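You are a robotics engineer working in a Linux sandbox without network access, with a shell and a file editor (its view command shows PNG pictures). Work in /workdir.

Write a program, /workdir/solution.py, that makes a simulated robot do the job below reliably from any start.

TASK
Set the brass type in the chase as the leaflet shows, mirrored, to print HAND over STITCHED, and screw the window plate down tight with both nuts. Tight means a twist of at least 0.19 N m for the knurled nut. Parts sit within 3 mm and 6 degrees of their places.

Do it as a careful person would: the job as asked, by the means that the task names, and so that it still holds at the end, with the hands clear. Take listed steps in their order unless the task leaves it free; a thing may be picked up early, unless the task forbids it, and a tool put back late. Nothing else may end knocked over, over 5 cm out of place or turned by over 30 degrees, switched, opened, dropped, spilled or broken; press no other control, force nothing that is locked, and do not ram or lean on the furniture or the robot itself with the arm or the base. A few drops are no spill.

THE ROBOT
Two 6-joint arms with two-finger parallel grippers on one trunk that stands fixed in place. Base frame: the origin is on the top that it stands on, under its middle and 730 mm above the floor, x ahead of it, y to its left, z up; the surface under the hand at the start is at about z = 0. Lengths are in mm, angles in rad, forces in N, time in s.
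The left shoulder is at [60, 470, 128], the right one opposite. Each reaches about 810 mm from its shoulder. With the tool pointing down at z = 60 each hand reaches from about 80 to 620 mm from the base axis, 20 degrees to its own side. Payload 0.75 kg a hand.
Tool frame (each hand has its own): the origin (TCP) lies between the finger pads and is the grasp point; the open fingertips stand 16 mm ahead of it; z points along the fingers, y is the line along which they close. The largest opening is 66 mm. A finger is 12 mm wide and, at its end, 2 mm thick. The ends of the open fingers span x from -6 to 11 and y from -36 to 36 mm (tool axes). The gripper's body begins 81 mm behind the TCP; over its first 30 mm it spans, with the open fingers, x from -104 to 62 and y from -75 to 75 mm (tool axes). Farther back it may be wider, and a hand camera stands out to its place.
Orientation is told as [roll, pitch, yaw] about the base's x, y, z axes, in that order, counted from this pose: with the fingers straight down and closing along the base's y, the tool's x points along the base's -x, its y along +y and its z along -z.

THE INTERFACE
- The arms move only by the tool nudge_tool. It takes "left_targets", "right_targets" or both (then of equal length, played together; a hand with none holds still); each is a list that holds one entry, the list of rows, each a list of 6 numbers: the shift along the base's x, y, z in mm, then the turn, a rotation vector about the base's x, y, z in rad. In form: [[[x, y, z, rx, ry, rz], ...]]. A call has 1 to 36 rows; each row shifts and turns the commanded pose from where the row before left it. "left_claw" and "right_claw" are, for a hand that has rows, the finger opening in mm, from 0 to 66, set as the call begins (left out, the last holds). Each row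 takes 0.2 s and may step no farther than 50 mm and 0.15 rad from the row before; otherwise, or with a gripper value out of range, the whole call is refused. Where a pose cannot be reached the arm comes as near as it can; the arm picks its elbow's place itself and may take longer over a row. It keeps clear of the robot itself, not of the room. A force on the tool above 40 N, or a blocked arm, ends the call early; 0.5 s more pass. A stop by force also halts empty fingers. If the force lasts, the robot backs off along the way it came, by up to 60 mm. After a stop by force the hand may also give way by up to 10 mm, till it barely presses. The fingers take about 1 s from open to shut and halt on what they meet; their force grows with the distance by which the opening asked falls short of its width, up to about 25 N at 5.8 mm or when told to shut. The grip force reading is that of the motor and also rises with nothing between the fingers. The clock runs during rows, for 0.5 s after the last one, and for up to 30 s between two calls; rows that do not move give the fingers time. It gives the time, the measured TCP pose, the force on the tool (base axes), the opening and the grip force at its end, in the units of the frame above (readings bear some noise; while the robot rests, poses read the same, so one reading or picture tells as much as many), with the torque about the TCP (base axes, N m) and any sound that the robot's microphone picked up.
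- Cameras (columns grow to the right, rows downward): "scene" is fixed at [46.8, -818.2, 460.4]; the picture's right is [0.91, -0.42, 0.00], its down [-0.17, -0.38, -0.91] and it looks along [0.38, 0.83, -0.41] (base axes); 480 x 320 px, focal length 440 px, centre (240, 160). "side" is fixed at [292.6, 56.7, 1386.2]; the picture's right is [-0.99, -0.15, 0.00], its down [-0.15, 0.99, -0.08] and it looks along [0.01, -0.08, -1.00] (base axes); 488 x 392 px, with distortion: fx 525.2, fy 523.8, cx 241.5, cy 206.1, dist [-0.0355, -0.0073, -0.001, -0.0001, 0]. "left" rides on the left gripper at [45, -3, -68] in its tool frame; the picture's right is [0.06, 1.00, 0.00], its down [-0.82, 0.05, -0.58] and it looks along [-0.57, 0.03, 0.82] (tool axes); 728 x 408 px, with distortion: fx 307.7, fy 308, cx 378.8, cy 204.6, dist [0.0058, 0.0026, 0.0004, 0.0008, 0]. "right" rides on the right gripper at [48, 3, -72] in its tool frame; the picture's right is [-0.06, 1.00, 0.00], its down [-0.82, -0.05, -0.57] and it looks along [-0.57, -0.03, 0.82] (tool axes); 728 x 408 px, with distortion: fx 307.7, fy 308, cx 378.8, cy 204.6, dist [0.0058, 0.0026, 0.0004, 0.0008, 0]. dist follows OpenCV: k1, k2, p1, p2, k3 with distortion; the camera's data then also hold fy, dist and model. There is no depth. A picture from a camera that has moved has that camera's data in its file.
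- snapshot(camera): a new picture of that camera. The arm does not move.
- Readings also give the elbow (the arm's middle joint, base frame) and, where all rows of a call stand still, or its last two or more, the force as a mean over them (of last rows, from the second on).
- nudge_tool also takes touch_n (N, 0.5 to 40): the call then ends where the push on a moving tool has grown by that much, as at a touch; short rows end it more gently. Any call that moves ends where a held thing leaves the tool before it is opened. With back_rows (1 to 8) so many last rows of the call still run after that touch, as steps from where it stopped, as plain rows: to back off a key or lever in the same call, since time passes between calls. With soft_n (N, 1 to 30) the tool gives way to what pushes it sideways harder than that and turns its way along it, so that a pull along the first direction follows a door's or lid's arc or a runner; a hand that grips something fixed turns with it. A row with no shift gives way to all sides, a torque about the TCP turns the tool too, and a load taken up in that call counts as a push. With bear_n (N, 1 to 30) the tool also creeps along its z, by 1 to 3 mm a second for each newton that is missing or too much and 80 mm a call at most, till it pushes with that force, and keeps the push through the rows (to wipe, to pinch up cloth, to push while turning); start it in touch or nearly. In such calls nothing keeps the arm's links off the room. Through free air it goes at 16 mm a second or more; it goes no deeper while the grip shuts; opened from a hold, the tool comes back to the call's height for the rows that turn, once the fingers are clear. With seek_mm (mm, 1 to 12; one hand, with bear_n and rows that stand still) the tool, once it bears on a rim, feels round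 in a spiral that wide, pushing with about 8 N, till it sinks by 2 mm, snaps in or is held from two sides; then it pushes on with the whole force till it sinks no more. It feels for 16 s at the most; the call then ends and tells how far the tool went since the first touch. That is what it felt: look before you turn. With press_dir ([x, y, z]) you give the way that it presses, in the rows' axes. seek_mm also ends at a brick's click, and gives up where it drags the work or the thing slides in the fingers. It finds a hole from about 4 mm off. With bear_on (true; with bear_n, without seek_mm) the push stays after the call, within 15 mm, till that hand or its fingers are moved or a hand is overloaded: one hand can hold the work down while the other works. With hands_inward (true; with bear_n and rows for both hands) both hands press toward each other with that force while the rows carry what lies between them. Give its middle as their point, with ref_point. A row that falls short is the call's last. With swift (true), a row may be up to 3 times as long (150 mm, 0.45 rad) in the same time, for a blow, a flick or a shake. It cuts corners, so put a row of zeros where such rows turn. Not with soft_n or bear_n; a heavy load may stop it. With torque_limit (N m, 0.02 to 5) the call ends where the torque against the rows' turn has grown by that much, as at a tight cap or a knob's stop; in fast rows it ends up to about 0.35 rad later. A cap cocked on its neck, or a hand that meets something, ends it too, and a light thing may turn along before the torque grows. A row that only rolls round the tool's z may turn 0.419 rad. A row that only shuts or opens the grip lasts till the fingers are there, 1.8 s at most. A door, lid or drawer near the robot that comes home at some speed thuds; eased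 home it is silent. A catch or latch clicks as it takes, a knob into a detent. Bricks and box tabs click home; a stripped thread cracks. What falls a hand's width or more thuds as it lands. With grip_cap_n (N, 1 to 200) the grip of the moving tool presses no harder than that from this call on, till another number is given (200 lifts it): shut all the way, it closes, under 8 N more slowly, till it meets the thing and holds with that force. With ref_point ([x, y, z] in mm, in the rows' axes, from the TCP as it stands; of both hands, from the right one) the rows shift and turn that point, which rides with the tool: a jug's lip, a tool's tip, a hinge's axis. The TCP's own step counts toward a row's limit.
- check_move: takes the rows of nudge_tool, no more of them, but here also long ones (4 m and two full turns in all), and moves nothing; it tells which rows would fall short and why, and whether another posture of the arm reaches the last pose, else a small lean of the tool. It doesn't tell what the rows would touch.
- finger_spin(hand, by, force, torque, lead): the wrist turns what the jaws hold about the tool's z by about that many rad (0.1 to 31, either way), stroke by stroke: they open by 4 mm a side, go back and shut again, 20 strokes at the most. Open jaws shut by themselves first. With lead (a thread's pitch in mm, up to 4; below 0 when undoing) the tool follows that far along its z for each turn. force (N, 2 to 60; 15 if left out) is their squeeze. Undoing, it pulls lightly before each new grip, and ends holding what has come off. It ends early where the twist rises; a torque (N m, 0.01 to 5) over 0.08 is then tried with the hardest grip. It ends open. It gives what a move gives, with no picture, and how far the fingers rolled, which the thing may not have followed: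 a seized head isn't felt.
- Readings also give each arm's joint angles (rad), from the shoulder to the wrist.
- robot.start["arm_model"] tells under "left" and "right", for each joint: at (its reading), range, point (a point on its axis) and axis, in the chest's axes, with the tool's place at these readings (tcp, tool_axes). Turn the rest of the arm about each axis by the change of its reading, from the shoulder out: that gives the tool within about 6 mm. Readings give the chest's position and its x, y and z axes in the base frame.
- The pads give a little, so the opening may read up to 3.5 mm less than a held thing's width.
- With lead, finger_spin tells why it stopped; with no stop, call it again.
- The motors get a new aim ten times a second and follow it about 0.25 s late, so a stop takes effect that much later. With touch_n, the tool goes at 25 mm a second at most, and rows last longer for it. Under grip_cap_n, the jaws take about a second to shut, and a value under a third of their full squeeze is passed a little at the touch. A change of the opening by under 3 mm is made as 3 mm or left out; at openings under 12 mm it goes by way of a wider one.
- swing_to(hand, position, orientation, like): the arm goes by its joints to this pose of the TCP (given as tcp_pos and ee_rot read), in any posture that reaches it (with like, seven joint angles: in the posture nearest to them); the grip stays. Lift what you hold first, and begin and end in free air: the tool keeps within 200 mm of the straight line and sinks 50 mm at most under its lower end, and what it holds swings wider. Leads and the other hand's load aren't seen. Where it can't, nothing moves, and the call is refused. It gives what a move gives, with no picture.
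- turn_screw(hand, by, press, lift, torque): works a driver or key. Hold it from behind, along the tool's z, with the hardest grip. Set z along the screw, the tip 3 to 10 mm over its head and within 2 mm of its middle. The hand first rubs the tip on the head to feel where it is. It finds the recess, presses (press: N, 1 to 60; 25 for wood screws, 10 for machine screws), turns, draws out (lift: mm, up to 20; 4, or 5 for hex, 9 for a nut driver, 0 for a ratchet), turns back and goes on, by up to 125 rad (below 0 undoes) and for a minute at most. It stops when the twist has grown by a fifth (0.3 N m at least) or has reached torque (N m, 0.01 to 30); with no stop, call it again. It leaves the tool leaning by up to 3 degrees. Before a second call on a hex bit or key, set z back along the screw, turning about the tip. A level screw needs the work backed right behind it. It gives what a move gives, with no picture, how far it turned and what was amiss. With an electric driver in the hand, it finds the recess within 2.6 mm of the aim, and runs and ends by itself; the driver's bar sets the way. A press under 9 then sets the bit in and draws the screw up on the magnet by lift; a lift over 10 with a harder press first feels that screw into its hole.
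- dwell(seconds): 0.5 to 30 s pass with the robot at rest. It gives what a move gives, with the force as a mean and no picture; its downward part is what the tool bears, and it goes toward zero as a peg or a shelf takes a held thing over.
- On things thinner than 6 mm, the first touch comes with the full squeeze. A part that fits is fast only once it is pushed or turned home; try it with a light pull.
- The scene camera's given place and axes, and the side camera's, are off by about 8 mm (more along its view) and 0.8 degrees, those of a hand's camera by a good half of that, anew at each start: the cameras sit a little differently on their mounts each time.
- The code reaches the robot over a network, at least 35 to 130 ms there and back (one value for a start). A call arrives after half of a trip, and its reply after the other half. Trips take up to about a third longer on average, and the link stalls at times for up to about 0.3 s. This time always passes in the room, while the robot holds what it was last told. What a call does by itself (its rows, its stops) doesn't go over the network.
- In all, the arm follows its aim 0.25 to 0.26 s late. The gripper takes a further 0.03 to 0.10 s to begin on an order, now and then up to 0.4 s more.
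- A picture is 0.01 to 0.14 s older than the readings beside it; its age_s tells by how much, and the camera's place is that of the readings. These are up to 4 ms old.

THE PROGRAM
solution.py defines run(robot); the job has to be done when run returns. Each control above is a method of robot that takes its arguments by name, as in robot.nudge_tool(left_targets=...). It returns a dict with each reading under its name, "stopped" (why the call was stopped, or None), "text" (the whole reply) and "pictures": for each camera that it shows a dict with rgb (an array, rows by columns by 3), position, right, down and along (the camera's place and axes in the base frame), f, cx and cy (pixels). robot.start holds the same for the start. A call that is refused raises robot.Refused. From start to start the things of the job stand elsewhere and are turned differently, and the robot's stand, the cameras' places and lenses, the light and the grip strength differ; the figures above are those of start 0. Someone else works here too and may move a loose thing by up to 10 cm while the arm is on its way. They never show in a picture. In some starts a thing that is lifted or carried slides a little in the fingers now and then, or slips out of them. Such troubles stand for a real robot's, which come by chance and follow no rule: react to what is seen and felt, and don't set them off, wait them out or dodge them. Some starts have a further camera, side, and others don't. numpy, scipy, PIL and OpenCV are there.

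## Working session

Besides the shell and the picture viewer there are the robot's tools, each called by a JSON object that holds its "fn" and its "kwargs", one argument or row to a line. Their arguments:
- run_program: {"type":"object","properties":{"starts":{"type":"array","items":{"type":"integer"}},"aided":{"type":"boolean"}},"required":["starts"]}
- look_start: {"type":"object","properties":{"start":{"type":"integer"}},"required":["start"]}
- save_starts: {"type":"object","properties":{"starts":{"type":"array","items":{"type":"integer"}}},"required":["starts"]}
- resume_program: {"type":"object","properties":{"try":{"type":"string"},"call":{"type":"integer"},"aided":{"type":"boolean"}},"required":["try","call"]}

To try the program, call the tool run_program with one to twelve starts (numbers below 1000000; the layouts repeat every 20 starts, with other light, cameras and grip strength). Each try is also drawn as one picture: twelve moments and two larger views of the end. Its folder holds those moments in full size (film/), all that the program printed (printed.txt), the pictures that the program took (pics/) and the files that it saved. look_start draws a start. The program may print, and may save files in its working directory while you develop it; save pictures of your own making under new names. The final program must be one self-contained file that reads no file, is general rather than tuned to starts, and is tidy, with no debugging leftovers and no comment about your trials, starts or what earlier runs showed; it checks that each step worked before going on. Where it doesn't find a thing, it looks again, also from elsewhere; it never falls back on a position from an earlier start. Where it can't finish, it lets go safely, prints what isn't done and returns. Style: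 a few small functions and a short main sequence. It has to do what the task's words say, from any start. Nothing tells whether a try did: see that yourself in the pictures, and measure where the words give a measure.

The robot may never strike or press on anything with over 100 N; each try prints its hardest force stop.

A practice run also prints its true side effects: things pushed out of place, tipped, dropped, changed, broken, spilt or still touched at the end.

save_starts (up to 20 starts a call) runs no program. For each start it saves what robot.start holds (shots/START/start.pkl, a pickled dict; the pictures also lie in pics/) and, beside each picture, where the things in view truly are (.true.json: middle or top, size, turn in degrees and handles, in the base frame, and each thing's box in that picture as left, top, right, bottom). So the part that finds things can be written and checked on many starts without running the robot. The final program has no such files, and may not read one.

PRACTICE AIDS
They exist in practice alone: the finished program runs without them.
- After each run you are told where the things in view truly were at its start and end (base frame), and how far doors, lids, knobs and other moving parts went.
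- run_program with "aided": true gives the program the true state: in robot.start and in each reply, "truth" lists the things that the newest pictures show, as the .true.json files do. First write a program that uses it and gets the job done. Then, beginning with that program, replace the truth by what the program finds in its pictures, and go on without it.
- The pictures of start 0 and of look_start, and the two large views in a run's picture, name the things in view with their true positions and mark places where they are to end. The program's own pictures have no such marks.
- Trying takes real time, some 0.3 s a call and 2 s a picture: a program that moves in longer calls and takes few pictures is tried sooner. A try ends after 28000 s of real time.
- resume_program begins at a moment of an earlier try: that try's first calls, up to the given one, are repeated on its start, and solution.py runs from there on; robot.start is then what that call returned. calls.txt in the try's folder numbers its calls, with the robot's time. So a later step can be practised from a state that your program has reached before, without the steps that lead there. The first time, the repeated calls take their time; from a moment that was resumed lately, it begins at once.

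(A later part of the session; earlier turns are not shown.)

{"fn": "run_program", "kwargs": {
  "starts": [2,3,5,7,12,13,16],
  "aided": true
}}

```text
start 2: the program ran to its end; ended at 351 s after 342 calls; force stops 0; side effects: none; picture: runs/032_start2/film.png
truly, at the start (base frame, mm): type chase middle [250.0, 46.0, 29.0], turned -90.0 degrees; letter a block middle [239.0, 294.0, 27.0], turned 102.0 degrees; letter c block middle [346.0, 305.0, 27.0], turned 70.0 degrees; letter d block middle [350.0, 258.0, 27.0], turned -167.0 degrees; letter d block middle [192.0, 234.0, 27.0], turned 21.0 degrees; letter e block middle [203.0, 424.0, 7.0], turned -103.0 degrees; letter h block middle [187.0, 394.0, 27.0], turned -148.0 degrees; letter h block middle [379.0, 176.0, 27.0], turned 8.0 degrees; letter i block middle [317.0, 28.0, 27.0], turned 173.0 degrees; letter n block middle [327.0, -105.0, 27.0], turned 70.0 degrees; letter s block middle [376.0, -118.0, 27.0], turned -177.0 degrees; letter t block middle [316.0, -289.0, 27.0], turned 2.0 degrees; letter t block middle [332.0, -229.0, 27.0], turned 40.0 degrees; blank spacing block middle [189.0, -162.0, 25.0], turned -80.0 degrees; blank spacing block middle [348.0, 122.0, 25.0], turned 136.0 degrees; lozenge block middle [235.0, -188.0, 27.0], turned -123.0 degrees
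truly, at the end (base frame, mm): type chase middle [250.0, 46.0, 29.0], turned -90.0 degrees; letter a block middle [239.0, 294.0, 27.0], turned 102.0 degrees; letter c block middle [346.0, 305.0, 27.0], turned 70.0 degrees; letter d block middle [350.0, 258.0, 27.0], turned -167.0 degrees; letter d block middle [192.0, 234.0, 27.0], turned 21.0 degrees; letter e block middle [312.0, 177.0, 27.0], turned -63.0 degrees; letter h block middle [340.0, 57.0, 27.0], turned -90.0 degrees; letter h block middle [379.0, 176.0, 27.0], turned 8.0 degrees; letter i block middle [317.0, 28.0, 27.0], turned 173.0 degrees; letter n block middle [327.0, -105.0, 27.0], turned 70.0 degrees; letter s block middle [376.0, -118.0, 27.0], turned -177.0 degrees; letter t block middle [316.0, -289.0, 27.0], turned 2.0 degrees; letter t block middle [332.0, -229.0, 27.0], turned 40.0 degrees; blank spacing block middle [189.0, -162.0, 25.0], turned -80.0 degrees; blank spacing block middle [348.0, 122.0, 25.0], turned 136.0 degrees; lozenge block middle [235.0, -188.0, 27.0], turned -123.0 degrees
solution.py:1047: RuntimeWarning: invalid value encountered in arcsin
  tips = [0 * Z] + [unit(np.cross(Z, axis)) * np.arcsin(axis[2])] * int(thing.name == NUT and abs(axis[2]) > 0.3)
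RESULT H [ 177  391   25 -148] 0.86 ok 1/1
RESULT ?~0.0 [194 421  -1 120] 0.93 ok 2/2
RESULT the plate was not found within reach 16
END t=351 calls 180 views 113 real 539 cpu 71 mem 315

start 3: the program ran to its end; ended at 775 s after 1069 calls; force stops 0; side effects: none; picture: runs/032_start3/film.png
truly, at the start (base frame, mm): type chase middle [302.0, -2.0, 29.0], turned -90.0 degrees; letter a block middle [299.0, 296.0, 27.0], turned 116.0 degrees; letter c block middle [242.0, 278.0, 27.0], turned -12.0 degrees; letter d block middle [426.0, 1.0, 27.0], turned -55.0 degrees; letter d block middle [387.0, 212.0, 27.0], turned -133.0 degrees; letter e block middle [366.0, 253.0, 27.0], turned -3.0 degrees; letter h block middle [386.0, 319.0, 27.0], turned -171.0 degrees; letter h block middle [428.0, 80.0, 27.0], turned -45.0 degrees; letter i block middle [433.0, 123.0, 27.0], turned -24.0 degrees; letter n block middle [412.0, -208.0, 27.0], turned -90.0 degrees; letter s block middle [244.0, -184.0, 27.0], turned -154.0 degrees; letter t block middle [284.0, -278.0, 27.0], turned 159.0 degrees; letter t block middle [432.0, -313.0, 27.0], turned 18.0 degrees; blank spacing block middle [376.0, -15.0, 25.0], turned 118.0 degrees; blank spacing block middle [425.0, -124.0, 25.0], turned 63.0 degrees; lozenge block middle [383.0, -305.0, 27.0], turned -128.0 degrees
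truly, at the end (base frame, mm): type chase middle [302.0, -2.0, 29.0], turned -90.0 degrees; letter a block middle [299.0, 296.0, 27.0], turned 116.0 degrees; letter c block middle [242.0, 278.0, 27.0], turned -12.0 degrees; letter d block middle [426.0, 1.0, 27.0], turned -55.0 degrees; letter d block middle [387.0, 212.0, 27.0], turned -133.0 degrees; letter e block middle [366.0, 253.0, 27.0], turned -3.0 degrees; letter h block middle [386.0, 319.0, 27.0], turned -171.0 degrees; letter h block middle [428.0, 80.0, 27.0], turned -45.0 degrees; letter i block middle [433.0, 123.0, 27.0], turned -24.0 degrees; letter n block middle [412.0, -208.0, 27.0], turned -90.0 degrees; letter s block middle [244.0, -184.0, 27.0], turned -154.0 degrees; letter t block middle [284.0, -278.0, 27.0], turned 159.0 degrees; letter t block middle [432.0, -313.0, 27.0], turned 18.0 degrees; blank spacing block middle [376.0, -15.0, 25.0], turned 118.0 degrees; blank spacing block middle [425.0, -124.0, 25.0], turned 63.0 degrees; lozenge block middle [383.0, -305.0, 27.0], turned -128.0 degrees
RESULT the nut could not be put in 17
END t=775 calls 472 views 174 real 1232 cpu 95 mem 316

start 5: the program ran to its end; ended at 722 s after 1180 calls; force stops 0; side effects: none; picture: runs/032_start5/film.png
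truly, at the start (base frame, mm): type chase middle [250.0, 46.0, 29.0], turned -90.0 degrees; letter a block middle [320.0, 343.0, 27.0], turned 21.0 degrees; letter c block middle [276.0, 272.0, 27.0], turned -116.0 degrees; letter d block middle [313.0, 52.0, 27.0], turned 144.0 degrees; letter d block middle [210.0, 245.0, 27.0], turned 139.0 degrees; letter e block middle [270.0, 341.0, 27.0], turned 36.0 degrees; letter h block middle [289.0, 425.0, 9.0], turned -138.0 degrees; letter h block middle [320.0, 264.0, 27.0], turned -68.0 degrees; letter i block middle [343.0, 231.0, 27.0], turned 85.0 degrees; letter n block middle [372.0, 7.0, 27.0], turned 160.0 degrees; letter s block middle [285.0, -171.0, 27.0], turned -90.0 degrees; letter t block middle [287.0, -273.0, 27.0], turned 140.0 degrees; letter t block middle [247.0, -263.0, 27.0], turned -113.0 degrees; blank spacing block middle [317.0, -99.0, 25.0], turned -167.0 degrees; blank spacing block middle [350.0, -142.0, 25.0], turned 65.0 degrees; lozenge block middle [168.0, -326.0, 7.0], turned -106.0 degrees
truly, at the end (base frame, mm): type chase middle [250.0, 47.0, 29.0], turned -90.0 degrees; letter a block middle [320.0, 343.0, 27.0], turned 21.0 degrees; letter c block middle [276.0, 272.0, 27.0], turned -116.0 degrees; letter d block middle [313.0, 52.0, 27.0], turned 144.0 degrees; letter d block middle [210.0, 245.0, 27.0], turned 139.0 degrees; letter e block middle [270.0, 341.0, 27.0], turned 36.0 degrees; letter h block middle [289.0, 425.0, 9.0], turned -138.0 degrees; letter h block middle [320.0, 264.0, 27.0], turned -68.0 degrees; letter i block middle [343.0, 231.0, 27.0], turned 85.0 degrees; letter n block middle [372.0, 7.0, 27.0], turned 160.0 degrees; letter s block middle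 [285.0, -171.0, 27.0], turned -90.0 degrees; letter t block middle [287.0, -273.0, 27.0], turned 140.0 degrees; letter t block middle [247.0, -263.0, 27.0], turned -113.0 degrees; blank spacing block middle [317.0, -99.0, 25.0], turned -167.0 degrees; blank spacing block middle [350.0, -142.0, 25.0], turned 65.0 degrees; lozenge block middle [168.0, -326.0, 7.0], turned -106.0 degrees
RESULT the nut could not be put in 17
END t=722 calls 475 views 181 real 1165 cpu 110 mem 336

start 7: the program ran to its end; ended at 422 s after 402 calls; force stops 0; side effects: none; picture: runs/032_start7/film.png
truly, at the start (base frame, mm): type chase middle [250.0, 46.0, 29.0], turned -90.0 degrees; letter a block middle [337.0, 268.0, 27.0], turned -32.0 degrees; letter c block middle [337.0, 336.0, 27.0], turned -133.0 degrees; letter d block middle [318.0, 164.0, 27.0], turned -122.0 degrees; letter d block middle [310.0, 210.0, 27.0], turned 37.0 degrees; letter e block middle [359.0, 375.0, 27.0], turned 169.0 degrees; letter h block middle [183.0, 423.0, 7.0], turned 79.0 degrees; letter h block middle [219.0, 223.0, 27.0], turned -139.0 degrees; letter i block middle [368.0, 230.0, 27.0], turned 9.0 degrees; letter n block middle [376.0, -86.0, 27.0], turned 107.0 degrees; letter s block middle [358.0, -151.0, 27.0], turned 124.0 degrees; letter t block middle [385.0, -226.0, 27.0], turned 28.0 degrees; letter t block middle [199.0, -248.0, 27.0], turned 165.0 degrees; blank spacing block middle [366.0, -29.0, 25.0], turned -20.0 degrees; blank spacing block middle [220.0, -127.0, 25.0], turned 170.0 degrees; lozenge block middle [329.0, -331.0, 9.0], turned -68.0 degrees
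truly, at the end (base frame, mm): type chase middle [250.0, 46.0, 29.0], turned -90.0 degrees; letter a block middle [337.0, 265.0, 27.0], turned -29.0 degrees; letter c block middle [337.0, 336.0, 27.0], turned -133.0 degrees; letter d block middle [318.0, 164.0, 27.0], turned -122.0 degrees; letter d block middle [310.0, 210.0, 27.0], turned 37.0 degrees; letter e block middle [359.0, 375.0, 27.0], turned 169.0 degrees; letter h block middle [331.0, 28.0, 27.0], turned -117.0 degrees; letter h block middle [219.0, 223.0, 27.0], turned -139.0 degrees; letter i block middle [368.0, 230.0, 27.0], turned 9.0 degrees; letter n block middle [376.0, -86.0, 27.0], turned 107.0 degrees; letter s block middle [358.0, -151.0, 27.0], turned 124.0 degrees; letter t block middle [385.0, -226.0, 27.0], turned 28.0 degrees; letter t block middle [199.0, -248.0, 27.0], turned 165.0 degrees; blank spacing block middle [366.0, -29.0, 25.0], turned -20.0 degrees; blank spacing block middle [220.0, -127.0, 25.0], turned 170.0 degrees; lozenge block middle [329.0, -331.0, 9.0], turned -68.0 degrees
RESULT ?~0.0 [165 426   2 158] 0.90 ok(H) 2/2
RESULT the plate was not found within reach 16
END t=422 calls 232 views 146 real 651 cpu 87 mem 319

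start 12: the program ran to its end; ended at 507 s after 424 calls; force stops 3, the hardest at 43 N; side effects: stamp plate is still touched; picture: runs/032_start12/film.png
truly, at the start (base frame, mm): type chase middle [303.0, 10.0, 29.0], turned 92.0 degrees; letter a block middle [212.0, 353.0, 27.0], turned -29.0 degrees; letter c block middle [282.0, 392.0, 27.0], turned 107.0 degrees; letter d block middle [185.0, 238.0, 27.0], turned 44.0 degrees; letter d block middle [251.0, 212.0, 27.0], turned 72.0 degrees; letter e block middle [358.0, 358.0, 27.0], turned -20.0 degrees; letter h block middle [370.0, 320.0, 27.0], turned -163.0 degrees; letter h block middle [215.0, 93.0, 27.0], turned 113.0 degrees; letter i block middle [331.0, 185.0, 27.0], turned -11.0 degrees; letter n block middle [379.0, 135.0, 27.0], turned 19.0 degrees; letter s block middle [383.0, -45.0, 27.0], turned -15.0 degrees; letter t block middle [243.0, -251.0, 27.0], turned -126.0 degrees; letter t block middle [287.0, -233.0, 27.0], turned -93.0 degrees; blank spacing block middle [238.0, 15.0, 25.0], turned -173.0 degrees; blank spacing block middle [223.0, -53.0, 25.0], turned -55.0 degrees; lozenge block middle [235.0, -338.0, 7.0], turned 80.0 degrees
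truly, at the end (base frame, mm): type chase middle [305.0, 16.0, 29.0], turned 92.0 degrees; letter a block middle [212.0, 353.0, 27.0], turned -29.0 degrees; letter c block middle [282.0, 392.0, 27.0], turned 107.0 degrees; letter d block middle [185.0, 238.0, 27.0], turned 44.0 degrees; letter d block middle [251.0, 212.0, 27.0], turned 72.0 degrees; letter e block middle [358.0, 358.0, 27.0], turned -20.0 degrees; letter h block middle [370.0, 320.0, 27.0], turned -163.0 degrees; letter h block middle [215.0, 93.0, 27.0], turned 113.0 degrees; letter i block middle [331.0, 185.0, 27.0], turned -11.0 degrees; letter n block middle [379.0, 135.0, 27.0], turned 19.0 degrees; letter s block middle [383.0, -45.0, 27.0], turned -15.0 degrees; letter t block middle [243.0, -250.0, 27.0], turned -127.0 degrees; letter t block middle [283.0, -233.0, 27.0], turned -93.0 degrees; blank spacing block middle [244.0, 14.0, 25.0], turned -167.0 degrees; blank spacing block middle [223.0, -53.0, 25.0], turned -55.0 degrees; lozenge block middle [235.0, -338.0, 7.0], turned 80.0 degrees
RESULT there is no room on the mat 16
END t=507 calls 294 views 123 real 763 cpu 58 mem 302

start 13: the program ran to its end; ended at 196 s after 156 calls; force stops 2, the hardest at 50 N; side effects: stamp plate is still touched; picture: runs/032_start13/film.png
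truly, at the start (base frame, mm): type chase middle [254.0, 57.0, 29.0], turned -91.0 degrees; letter a block middle [376.0, 393.0, 27.0], turned 146.0 degrees; letter c block middle [331.0, 389.0, 27.0], turned 107.0 degrees; letter d block middle [377.0, 230.0, 27.0], turned 49.0 degrees; letter d block middle [356.0, 44.0, 27.0], turned 23.0 degrees; letter e block middle [275.0, 398.0, 27.0], turned 55.0 degrees; letter h block middle [359.0, 290.0, 27.0], turned -165.0 degrees; letter h block middle [261.0, 215.0, 27.0], turned 17.0 degrees; letter i block middle [204.0, 210.0, 27.0], turned -124.0 degrees; letter n block middle [387.0, -53.0, 27.0], turned -18.0 degrees; letter s block middle [242.0, -155.0, 27.0], turned 174.0 degrees; letter t block middle [361.0, -220.0, 27.0], turned 11.0 degrees; letter t block middle [323.0, -310.0, 7.0], turned 17.0 degrees; blank spacing block middle [374.0, -161.0, 25.0], turned 73.0 degrees; blank spacing block middle [371.0, 99.0, 25.0], turned 69.0 degrees; lozenge block middle [225.0, -288.0, 27.0], turned 154.0 degrees
truly, at the end (base frame, mm): type chase middle [254.0, 57.0, 29.0], turned -91.0 degrees; letter a block middle [376.0, 393.0, 27.0], turned 146.0 degrees; letter c block middle [331.0, 389.0, 27.0], turned 107.0 degrees; letter d block middle [377.0, 230.0, 27.0], turned 49.0 degrees; letter d block middle [356.0, 44.0, 27.0], turned 23.0 degrees; letter e block middle [275.0, 398.0, 27.0], turned 55.0 degrees; letter h block middle [359.0, 290.0, 27.0], turned -165.0 degrees; letter h block middle [261.0, 215.0, 27.0], turned 17.0 degrees; letter i block middle [204.0, 210.0, 27.0], turned -124.0 degrees; letter n block middle [387.0, -53.0, 27.0], turned -18.0 degrees; letter s block middle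 [242.0, -155.0, 27.0], turned 174.0 degrees; letter t block middle [361.0, -220.0, 27.0], turned 11.0 degrees; letter t block middle [323.0, -310.0, 7.0], turned 17.0 degrees; blank spacing block middle [374.0, -161.0, 25.0], turned 73.0 degrees; blank spacing block middle [371.0, 99.0, 25.0], turned 69.0 degrees; lozenge block middle [225.0, -288.0, 27.0], turned 154.0 degrees
RESULT there is no room on the mat 16
END t=196 calls 95 views 58 real 319 cpu 34 mem 308

start 16: the program ran to its end; ended at 271 s after 226 calls; force stops 0; side effects: none; picture: runs/032_start16/film.png
truly, at the start (base frame, mm): type chase middle [425.0, 28.0, 29.0], turned -106.0 degrees; letter a block middle [413.0, 364.0, 27.0], turned 27.0 degrees; letter c block middle [483.0, 296.0, 27.0], turned -76.0 degrees; letter d block middle [316.0, 158.0, 27.0], turned 68.0 degrees; letter d block middle [356.0, 203.0, 27.0], turned -83.0 degrees; letter e block middle [452.0, 378.0, 27.0], turned -31.0 degrees; letter h block middle [394.0, 317.0, 27.0], turned -135.0 degrees; letter h block middle [296.0, 251.0, 27.0], turned -162.0 degrees; letter i block middle [315.0, 25.0, 27.0], turned -119.0 degrees; letter n block middle [382.0, -165.0, 27.0], turned 35.0 degrees; letter s block middle [469.0, -128.0, 27.0], turned -46.0 degrees; letter t block middle [387.0, -246.0, 27.0], turned -52.0 degrees; letter t block middle [373.0, -291.0, 27.0], turned -58.0 degrees; blank spacing block middle [425.0, -127.0, 25.0], turned 23.0 degrees; blank spacing block middle [325.0, -164.0, 25.0], turned -90.0 degrees; lozenge block middle [430.0, -252.0, 27.0], turned -128.0 degrees
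truly, at the end (base frame, mm): type chase middle [426.0, 31.0, 29.0], turned -106.0 degrees; letter a block middle [413.0, 364.0, 27.0], turned 27.0 degrees; letter c block middle [483.0, 296.0, 27.0], turned -76.0 degrees; letter d block middle [316.0, 158.0, 27.0], turned 68.0 degrees; letter d block middle [356.0, 203.0, 27.0], turned -83.0 degrees; letter e block middle [452.0, 378.0, 27.0], turned -31.0 degrees; letter h block middle [394.0, 317.0, 27.0], turned -135.0 degrees; letter h block middle [296.0, 251.0, 27.0], turned -162.0 degrees; letter i block middle [315.0, 25.0, 27.0], turned -119.0 degrees; letter n block middle [382.0, -165.0, 27.0], turned 35.0 degrees; letter s block middle [469.0, -128.0, 27.0], turned -46.0 degrees; letter t block middle [387.0, -246.0, 27.0], turned -52.0 degrees; letter t block middle [373.0, -291.0, 27.0], turned -58.0 degrees; blank spacing block middle [425.0, -127.0, 25.0], turned 23.0 degrees; blank spacing block middle [325.0, -164.0, 25.0], turned -90.0 degrees; lozenge block middle [430.0, -252.0, 27.0], turned -128.0 degrees
RESULT the plate was not found within reach 16
END t=271 calls 131 views 95 real 429 cpu 68 mem 305
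```

```bash
cd /workdir; cat > tr.sh <<'E'
#!/bin/bash
# tr.sh run from-pattern n width
grep -v "^    v" runs/$1/trace.txt | sed -n "/$2/,\$p" | cut -c1-${4:-160} | head -${3:-30}
E
chmod +x tr.sh; ./tr.sh 032_start7 "== RESCUE" 26 | grep -v "^  [A-Z_*n?]"; echo; ./tr.sh 032_start16 "== plate" 40 | grep -v "^  [A-Z_*n?][ ~u]" ; echo; ./tr.sh 032_start13 "== plate" 20; echo;  ./tr.sh 032_start3 "== plate" 26
```

```text
== RESCUE ?~0.0 [165 426   2 158] 0.90 t=35 view 20
  sight v20 ?~0.0 [165 426   2 158] 0.90 -> ?~-0.0 [181 417   9   3] 0.94
  sight v21 ?~-0.0 [181 417   9   3] 0.94 -> ?~0.0 [ 183  414   11 -179] 0.92
  pick left skew 0.0 cost 3.81 direct 0 lean 0.56 op 32 x [ 7.9  3.  -5.3] z [5.  1.6 8.5]
   held v25 op 22.8 off [-0.3  0.8  1.6  0.9  0.5  0.5]
  sight v27 ?~-0.0 [320  20  23  46] 1.00 -> ?~-0.1 [320  10  27 129] 0.86
  pick right skew 0.0 cost 1.49 direct 1 lean None op 28 x [ 3.5 -7.7 -5.3] z [ 2.4 -4.7  8.5]
   held v32 op 12.9 off [ 1.   0.2  1.5 -0.6 -0.1 -0.8]
  sight v35 ? [340  20  25  61] 1.00 -> H [326  32  28  66] 0.85
RESULT ?~0.0 [165 426   2 158] 0.90 ok(H) 2/2
== plate 16  t=132 view 36 real 216 cpu 25
  sight v36 plate [142  54  38  92] 0.89 -> plate [147  53  35  93] 0.91
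  pick left skew 0.0 cost 0.07 direct 1 lean None op 66 x [  0.5 -10.   -0.2] z [ 0.6 -0.2 10. ]
   held v41 op 57.4 off [-0.1  0.2  1.  -0.7  0.  -0.2]
   TROUBLE the chase is not where it was
   TROUBLE stopped in row 6 (left hand): the held thing left the tool; the commanded pose is now the measured one
  sight v51 plate [362 359  16 -87] 0.00 -> None
survey chase [244.2  55.5  29.7  -2.6   3.  -87.2] free 57
  plate [293 320  25 176] 0.71
  sight v72 plate [293 320  25 176] 0.71 -> plate~0.9 [298 313  33 178] 0.72

== plate 16  t=39 view 20 real 95 cpu 20
  sight v20 plate [275  67  28  90] 0.84 -> plate [261  59  24  87] 0.87
  pick left skew 0.0 cost 0.60 direct 1 lean None op 66 x [-0.6 -9.6  2.9] z [-0.3  2.9  9.6]
   held v24 op 57.6 off [-0.3 -0.  -1.3 -0.3  0.2  0.4]
   IN PLACE False [ 0.   1.6  1.7  0.1 -1.2 -3.7] q 0.04/19
  sight v34 plate [ 428   31   25 -108] 1.00 -> None
  SEARCH ['plate'] near [428.5  31.3  25.2] view 35
survey chase [ 434.8   41.6   21.6    4.9    3.1 -106.5] free 120
  SEARCH ['plate'] near [428.5  31.3  25.2] view 55
survey chase [ 438.2   41.2   26.     5.5    2.3 -105.8] free 121
  SEARCH ['plate'] near [428.5  31.3  25.2] view 75
survey chase [ 440.3   44.4   25.6    5.2    2.8 -105.4] free 120
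RESULT the plate was not found within reach 16
   TROUBLE None
END t=271 calls 131 views 95 real 429 cpu 68 mem 305

== plate 16  t=38 view 20 real 85 cpu 17
  sight v20 plate [156  97  29  90] 0.73 -> plate [166  88  31  92] 0.84
  pick left skew 0.0 cost 0.04 direct 1 lean None op 66 x [  0.3 -10.   -0.9] z [ 0.4 -0.9 10. ]
   held v25 op 57.5 off [-0.6  0.1 -0.1 -0.8  0.7 -0.1]
   TROUBLE stopped in row 7 (left hand): the force on the tool passed its limit at 40 N (the readings are from after the stop); the commanded pose is now the me
   TROUBLE the chase is not where it was
  FIND CHASE
   TROUBLE the chase is not where it was
  FIND CHASE
   TROUBLE stopped in row 2 (left hand): the force on the tool passed its limit at 50 N (the readings are from after the stop); the commanded pose is now the me
RESULT there is no room on the mat 16
   TROUBLE None
   TROUBLE None
   TROUBLE None
   TEXT 195.4 None ['left hand out of reach, approached as far as the arm can: row 5 (row 5: the arm is stretched; short by 16.0 mm and 0.0 rad)']
END t=196 calls 95 views 58 real 319 cpu 34 mem 308

== plate 16  t=40 view 20 real 88 cpu 20
  sight v20 plate [202   3  36  86] 0.81 -> plate [191   0  36  88] 0.78
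  pick left skew 0.0 cost 0.10 direct 1 lean None op 66 x [ -0.3 -10.    0.3] z [ 0.8  0.3 10. ]
   held v27 op 57.3 off [-1.7  0.1  1.  -1.1  0.1 -0.1]
   IN PLACE False [-1.1  0.2 -0.9 -0.3 -0.2 -0.1] q 0.52/278
  sight v35 plate [293  -7  41 -92] 1.00 -> plate [293  -6  39 -93] 0.53
== nut 17  t=117 view 36 real 180 cpu 25
  sight v36 nut [150 199  15  60] 1.00 -> nut [162 201  26  -3] 1.03
  pick left skew 0.0 cost 3.04 direct 0 lean None op 40 x [-5.5 -8.4  0.2] z [ 0.3  0.  10. ]
   held v40 op 24.8 off [ 2.1 -0.2  0.2  0.7  0.4 -0.2]
  ASIDE v41 nut [200 -20  20  90] 1.00
  sight v42 nut [200 -20  20  90] 1.00 -> nut [195 -22  24  -2] 1.01
  pick left skew 0.0 cost 3.07 direct 0 lean None op 40 x [ 4.8 -8.8  0.7] z [0.3 1.  9.9]
   held v47 op 24.5 off [ 0.4  0.  -0.3 -0.3  0.5 -0. ]
  ASIDE v48 nut [200 -20  19  90] 1.00
  sight v49 nut [200 -20  19  90] 1.00 -> nut [193 -22  23  -4] 1.02
  pick left skew 0.0 cost 3.07 direct 0 lean None op 40 x [ 4.4 -9.   0.7] z [ 0.3  0.9 10. ]
   held v55 op 24.0 off [ 0.9 -0.   1.   0.1 -0.1 -0.3]
  ASIDE v56 nut [200 -20  19  90] 1.00
  sight v57 nut [200 -20  19  90] 1.00 -> nut [194 -22  23   0] 1.01
  pick left skew 0.0 cost 3.08 direct 0 lean None op 40 x [ 5.1 -8.6  0.4] z [ 0.5  0.8 10. ]
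   held v63 op 24.0 off [ 0.5 -0.2 -0.3  1.  -0.7  0. ]
  ASIDE v64 nut [200 -20  20  90] 1.00
  sight v65 nut [200 -20  20  90] 1.00 -> nut [194 -22  23   0] 1.02
  pick left skew 0.0 cost 3.07 direct 0 lean None op 40 x [ 5.  -8.7  0.5] z [ 0.3  0.8 10. ]
   held v71 op 24.0 off [ 0.5  0.  -0.1 -0.6 -0.8 -0.1]
```

```bash
cd /workdir; wc -l src/*.py; ls
```

```text
   89 src/a_geom.py
   79 src/b_shapes.py
  115 src/c_parts.py
  156 src/d_view.py
  191 src/e_find.py
  193 src/f_arm.py
  165 src/g_bench.py
  201 src/h_plan.py
  191 src/i_move.py
   70 src/j_set.py
  129 src/k_clamp.py
  107 src/w_main.py
 1686 total
Ms.pkl
P.txt
__pycache__
b1.py
b2.py
b3.py
b4.py
base0.py
base1.py
build.sh
chase_bench.pkl
crop.py
dev.py
e1.py
e2.py
e3.py
ed.py
f1.py
f2.py
fg.npy
fing.pkl
g1.py
g2.py
gl1.py
gl2.py
h1.py
kin.py
log.py
m1.py
m2.py
m3.py
m4.py
mask1.npy
mkres.py
mont.py
n1.py
n2.py
n3.py
n4.py
n5.py
nn.py
p1.py
p2.py
pics
py
q1.py
q2.py
q3.py
q4.py
q5.py
q6.py
r1.py
r2.py
rd.py
res.py
runs
s1.py
s2.py
s3.py
sd.pkl
sheet.py
shots
solution.py
spots.pkl
src
src_009
src_023
src_025
src_029
src_030
src_old
start0
t1.py
t2.py
t3.py
t4.py
t5.py
t6.py
t7.py
t8.py
tab.py
tr.sh
v1.py
v2.py
v3.py
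v4.py
view
vis0.py
x1.py
x2.py
x3.py
x4.py
x5.py
x6.py
x7.py
z1.py
z2.py
```

```bash
cd /workdir; cat src/a_geom.py src/b_shapes.py src/c_parts.py
```

```text
import copy
from collections import namedtuple

import cv2
import numpy as np
from scipy.spatial.transform import Rotation

PI = np.pi
X, Y, Z = np.eye(3)
HANDS = ("left", "right")
Thing = namedtuple("Thing", "name pose quality view", defaults=(0, None))


class Trouble(Exception):
    """A step did not go as it should."""


class ChaseLost(Trouble):
    """The chase does not show where it was."""


class Unfinished(Exception):
    """The job cannot be finished."""


# ---------------------------------------------------------------- geometry

def rot(vector):
    return cv2.Rodrigues(np.asarray(vector, float))[0]


def rotvec(matrix):
    return Rotation.from_matrix(matrix[:3, :3]).as_rotvec()


def frame(axes=np.eye(3), origin=(0, 0, 0)):
    pose = np.eye(4)
    pose[:3, :3], pose[:3, 3] = axes, origin
    return pose


def shift(x=0.0, y=0.0, z=0.0):
    return frame(origin=(x, y, z))


def turn(vector):
    return frame(rot(vector))


def inv(pose):
    return frame(pose[:3, :3].T, -pose[:3, :3].T @ pose[:3, 3])


def apply(pose, points):
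    return np.asarray(points, float) @ pose[:3, :3].T + pose[:3, 3]


def moved(pose, step):
    """The pose shifted by step[:3] and turned by step[3:] about its origin, in base axes."""
    return frame(rot(step[3:]) @ pose[:3, :3], pose[:3, 3] + step[:3])


def between(a, b):
    """The step that takes pose a to pose b."""
    return np.r_[b[:3, 3] - a[:3, 3], rotvec(b[:3, :3] @ a[:3, :3].T)]


def norm(vector):
    return np.linalg.norm(vector, axis=-1)


def unit(vector):
    return vector / np.maximum(norm(vector), 1e-9)[..., None]


def heading(pose):
    return np.arctan2(pose[1, 0], pose[0, 0])


def wrap(angle, period=2 * PI):
    return (angle + period / 2) % period - period / 2


def upright(x, y, z, yaw):
    return frame(rot(Z * yaw), (x, y, z))


def grid(*axes):
    return np.stack(np.meshgrid(*axes, indexing="ij"), -1).reshape(-1, len(axes))


# ---------------------------------------------------------------- shapes

# An edge between two materials shows in the first colour channel in which their levels differ.
CHANNELS = np.array([[.4, -1.1, .2], [.5, .5, -1], [1, -.5, -.5], [-1.5, 2, -.5], [.33, .33, .33]])
DARK, GOLD, RED, GREEN, LIGHT = range(5)
GROUND, BRASS, GILT, INK, STEEL, PIT, ALLOY, BLACK, JET = range(9)
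LEVELS = np.array([[0, 0, 0, 1, 1], [0, 1, 0, 0, 0], [0, 1, 0, 0, 1], [0, 0, 0, 0, 1],
                   [0, 0, 0, 0, 1], [0, 0, 0, 0, 0], [0, 0, 0, 0, 2], [1, 0, 0, 0, 0], [2, 0, 0, 0, 0]])


def box(x0, x1, y0, y1):
    return np.array([[x0, y0], [x1, y0], [x1, y1], [x0, y1]], float)


def circle(radius, x=0.0, corners=20):
    angle = np.arange(corners) * 2 * PI / corners
    return np.c_[x + radius * np.cos(angle), radius * np.sin(angle)]


def along(a, b, step):
    """Points on a segment, clear of its ends, each with the segment's direction."""
    length = norm(b - a)
    count = max(1, int(length / step))
    share = (np.arange(count) + 0.5) / count
    return np.c_[a + share[:, None] * (b - a), np.tile((b - a) / length, (count, 1))]


def outline(polygon, z, step):
    ring = np.c_[polygon, np.full(len(polygon), z)]
    return np.vstack([along(a, b, step) for a, b in zip(ring, np.roll(ring, -1, 0))])


class Shape:
    """Upright prisms (polygon, bottom, top, top material, side material) and marks on level faces.

    The play is how far the edges of the real thing may lie from these.
    """

    def __init__(self, prisms, step, play=0.0):
        self.parts, self.play, edges = [], play, [np.zeros((0, 6))]
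        for polygon, low, high, top, side in prisms:
            sides = np.c_[unit(np.roll(polygon, -1, 0) - polygon) @ [[0, -1], [1, 0]], np.zeros(len(polygon))]
            offsets = np.r_[(sides[:, :2] * polygon).sum(1), high, -low]
            middle = np.r_[polygon.mean(0), (low + high) / 2]
            radius = np.hypot(norm(polygon - middle[:2]).max(), (high - low) / 2)
            self.parts.append((middle, radius, np.vstack([sides, Z, -Z]), offsets, np.r_[[side] * len(sides), top, side]))
            edges += [outline(polygon, low, step), outline(polygon, high, step)]
            edges += [along(np.r_[p, low], np.r_[p, high], step) for p in polygon]
        self.edges, self.marks = np.vstack(edges), np.zeros((0, 8))

    def mark(self, points, channel, facing=1):
        """Add an outline on a face that looks up or down. Seen from outside, the channel is higher on its left."""
        self.marks = np.vstack([self.marks, np.c_[points, np.tile([channel, facing], (len(points), 1))]])
        return self

    def add(self, other, offset):
        self.parts += [(middle + offset, radius, normals, offsets + normals @ offset, materials)
                       for middle, radius, normals, offsets, materials in other.parts]
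        self.edges = np.vstack([self.edges, other.edges[::2] + np.r_[offset, 0, 0, 0]])
        self.marks = np.vstack([self.marks, other.marks[::2] + np.r_[offset, 0, 0, 0, 0, 0]])


def cast(eye, rays, bodies):
    """Distance to the first surface along each ray, and its material."""
    depth, material = np.full(len(rays), 1e4), np.full(len(rays), GROUND)
    for shape, pose in bodies:
        start, local = apply(inv(pose), eye), rays @ pose[:3, :3]
        for middle, radius, normals, offsets, materials in shape.parts:
            near = np.flatnonzero((local @ (middle - start)) ** 2 > norm(middle - start) ** 2 - radius ** 2)
            slope = local[near] @ normals.T
            reach = (offsets - normals @ start) / np.where(abs(slope) < 1e-9, 1e-9, slope)
            entries = np.where(slope < -1e-9, reach, -1e9)
            face, entry = entries.argmax(1), entries.max(1)
            hit = (entry < np.where(slope >= -1e-9, reach, 1e9).min(1)) & (entry > 0) & (entry < depth[near])
            lit = np.where((materials == BRASS) & (normals @ pose[2, :3] > 0.85), GILT, materials)
            depth[near[hit]], material[near[hit]] = entry[hit], lit[face[hit]]
    return depth, material


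# ---------------------------------------------------------------- the parts

# Outlines of the mirrored faces in about tenths of a millimetre: x y x y ..., holes after a bar.
GLYPHS = {
    "A": "-56 -53 -33 -53 -19 -25 19 -25 33 -53 56 -53 10 53 -9 53|-10 -5 0 17 11 -5",
    "C": "-51 -43 -32 -51 -10 -53 15 -49 35 -37 48 -19 52 0 47 21 35 36 15 49 -10 53 -32 51 -51 43 -51 21 -31 "
         "30 -12 33 7 30 22 18 28 0 22 -18 7 -30 -12 -33 -31 -30 -51 -21",
    "D": "54 -53 54 53 5 53 -19 48 -38 35 -50 18 -54 0 -50 -19 -38 -36 -19 -48 5 -53|"
         "30 -33 5 -33 -15 -27 -26 -15 -30 0 -26 15 -15 27 5 33 30 33",
    "E": "34 -53 34 53 -33 53 -33 33 11 33 11 10 -32 10 -32 -10 11 -10 11 -33 -34 -33 -34 -53",
    "H": "50 -53 50 53 26 53 26 11 -26 11 -26 53 -50 53 -50 -53 -26 -53 -26 -11 26 -11 26 -53",
    "I": "12 -53 12 53 -12 53 -12 -53",
    "N": "54 -53 54 53 33 53 -32 -15 -32 53 -54 53 -54 -53 -33 -53 32 15 32 -53",
    "S": "32 -43 32 -18 16 -30 3 -33 -7 -32 -11 -24 -6 -15 26 6 33 24 28 39 16 49 0 53 -14 51 -30 44 -30 21 "
         "-13 31 -2 33 7 31 10 24 5 16 -25 -3 -33 -24 -28 -41 -15 -50 0 -53 15 -51",
    "T": "12 -53 12 33 49 33 49 53 -49 53 -49 33 -12 33 -12 -53",
    "*": "0 -53 53 0 0 53 -53 0",
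    "_": "",
}
GLYPHS = {name: [np.array(ring.split(), float).reshape(-1, 2) / 9.8 for ring in text.split("|") if ring]
          for name, text in GLYPHS.items()}
BLANK, UNREAD, NUT, PLATE = "_", "?", "nut", "plate"
HALF_WAY_ROUND = [*"HIN*", BLANK, UNREAD, PLATE]
TYPE = "_*HAND*_" + "STITCHED"  # the far row, then the near one, each from right to left
STUD, FACE = 100.0, 23.1
PARTS = [*TYPE, PLATE, NUT, NUT]
SEATS = [shift(52.9 - 15 * k, y, -5) for y in (18, -18) for k in range(8)]  # each part's pose in the chase
SEATS += [shift(z=2.7), shift(STUD, 0, 10.7), shift(-STUD, 0, 10.7)]
FOOT, BODY = box(-7.35, 7.35, -9.8, 9.8), box(-7.35, 7.35, -6.95, 6.95)


def body_top(name):
    return 18.5 if name == BLANK else 20.9


def block_shape(name, stretch=1.0):
    """A type block: x along the row, y across it, the origin under the foot."""
    top = {BLANK: BRASS, UNREAD: GROUND}.get(name, INK)
    shape = Shape([(FOOT * (stretch, 1), 0, 5.2, BRASS, BRASS), (BODY * (stretch, 1), 5.2, body_top(name), top, BRASS)], 1.2)
    for ring in GLYPHS.get(name, []):
        shape.mark(outline(ring, FACE, 1.2), LIGHT)
    return shape


def chase_shape(count):
    """The chase with so many parts: x to the right, y away from the red stripe, the origin amid its top."""
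    walls = [box(-117.6, -60.9, -38, 38), box(60.9, 117.6, -38, 38), box(-60.9, 60.9, -38, -28.6),
             box(-60.9, 60.9, -7.2, 7.2), box(-60.9, 60.9, 28.6, 38)]
    prisms = [(wall, -5, 0, STEEL, PIT) for wall in walls] + [(box(-117.6, 117.6, -38, 38), -15, -5, PIT, PIT)]
    shape = Shape(prisms, 2.0, 0.6 * (count > len(TYPE))).mark(outline(box(-50, 50, -36.5, -32.2), 0.1, 2.0), RED)
    shape.edges = shape.edges[shape.edges[:, 2] == 0]
    for name, seat in zip(PARTS[:count], SEATS):
        shape.add(MOUNTED[name], seat[:3, 3])
    if count == len(TYPE):  # only what shows both with the plate and without it
        shape.edges = shape.edges[(abs(shape.edges[:, :2]) > (117, 37)).any(1)]
    shape.marks = shape.marks[abs(shape.marks[:, 0]) < 70]
    return shape


def plate_shape(sides):
    """The window plate, with the axes of the chase and the origin in the middle of its underside."""
    bars = [box(-113, -60.6, -28.8, 28.8), box(60.6, 113, -28.8, 28.8), box(-60.6, 60.6, -28.8, -25.5),
            box(-60.6, 60.6, -10.4, 10.4), box(-60.6, 60.6, 25.5, 28.8)]
    shape = Shape([(bar, 0, 3, ALLOY, sides) for bar in bars], 2.0)
    for x in (-STUD, STUD):
        shape.mark(outline(circle(3.65, x)[::-1], 3, 1.0), LIGHT)
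    return shape


def nut_shape(top, sides):
    """A knurled nut, the origin in its middle."""
    shape = Shape([(circle(12.65, corners=32), -4.4, 4.4, top, sides)], 1.2, 0.4)
    return shape.mark(outline(circle(3.5)[::-1], 4.4, 1), LIGHT).mark(outline(circle(3.5), -4.4, 1), LIGHT, -1)


def finger_shape(opening):
    """The edges of the two fingers in the hand's frame."""
    shape = Shape([], 1.0)
    for side in (-1, 1):
        outer, tip, heel, inner = finger_corners(opening, side)
        for a, b in ((outer, tip), (tip, heel), (heel, inner)):
            shape.mark(along(b, a, 1.5) if side > 0 else along(a, b, 1.5), LIGHT)
    return shape


def finger_corners(opening, side):
    """A finger's outline as the hand's camera sees it."""
    return np.array([[-12.2, 9.9, 2.8], [-8.9, 0.1, -16], [1.3, -0.1, -15.45], [12.4, 3.0, 14.5]]) * [1, side, 1] \
        + Y * side * opening / 2


# Polished sides mirror what is around them, so the parts look different when loose and when mounted.
SHAPES = {**{name: block_shape(name) for name in [*GLYPHS, UNREAD]}, NUT: nut_shape(BLACK, BLACK), PLATE: plate_shape(GROUND)}
MOUNTED = {**{name: block_shape(name, 1.021) for name in GLYPHS}, NUT: nut_shape(BLACK, STEEL), PLATE: plate_shape(STEEL)}
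HELD = {**SHAPES, NUT: nut_shape(JET, BLACK)}
FACE_OF_S = Shape([], 1.0).mark(outline(GLYPHS["S"][0], FACE, 0.5), LIGHT)
CHASES = [chase_shape(count) for count in range(len(PARTS) + 1)]


def corners(thing):
    return apply(thing.pose, SHAPES[thing.name].edges[:, :3])


def middle_of(thing):
    return apply(thing.pose, Z * {NUT: 0, PLATE: 1.5}.get(thing.name, 10))


def stands(thing):
    return thing.pose[2, 2] > 0.92


def turned_over(thing):
    return thing._replace(pose=thing.pose @ turn(X * PI))
```

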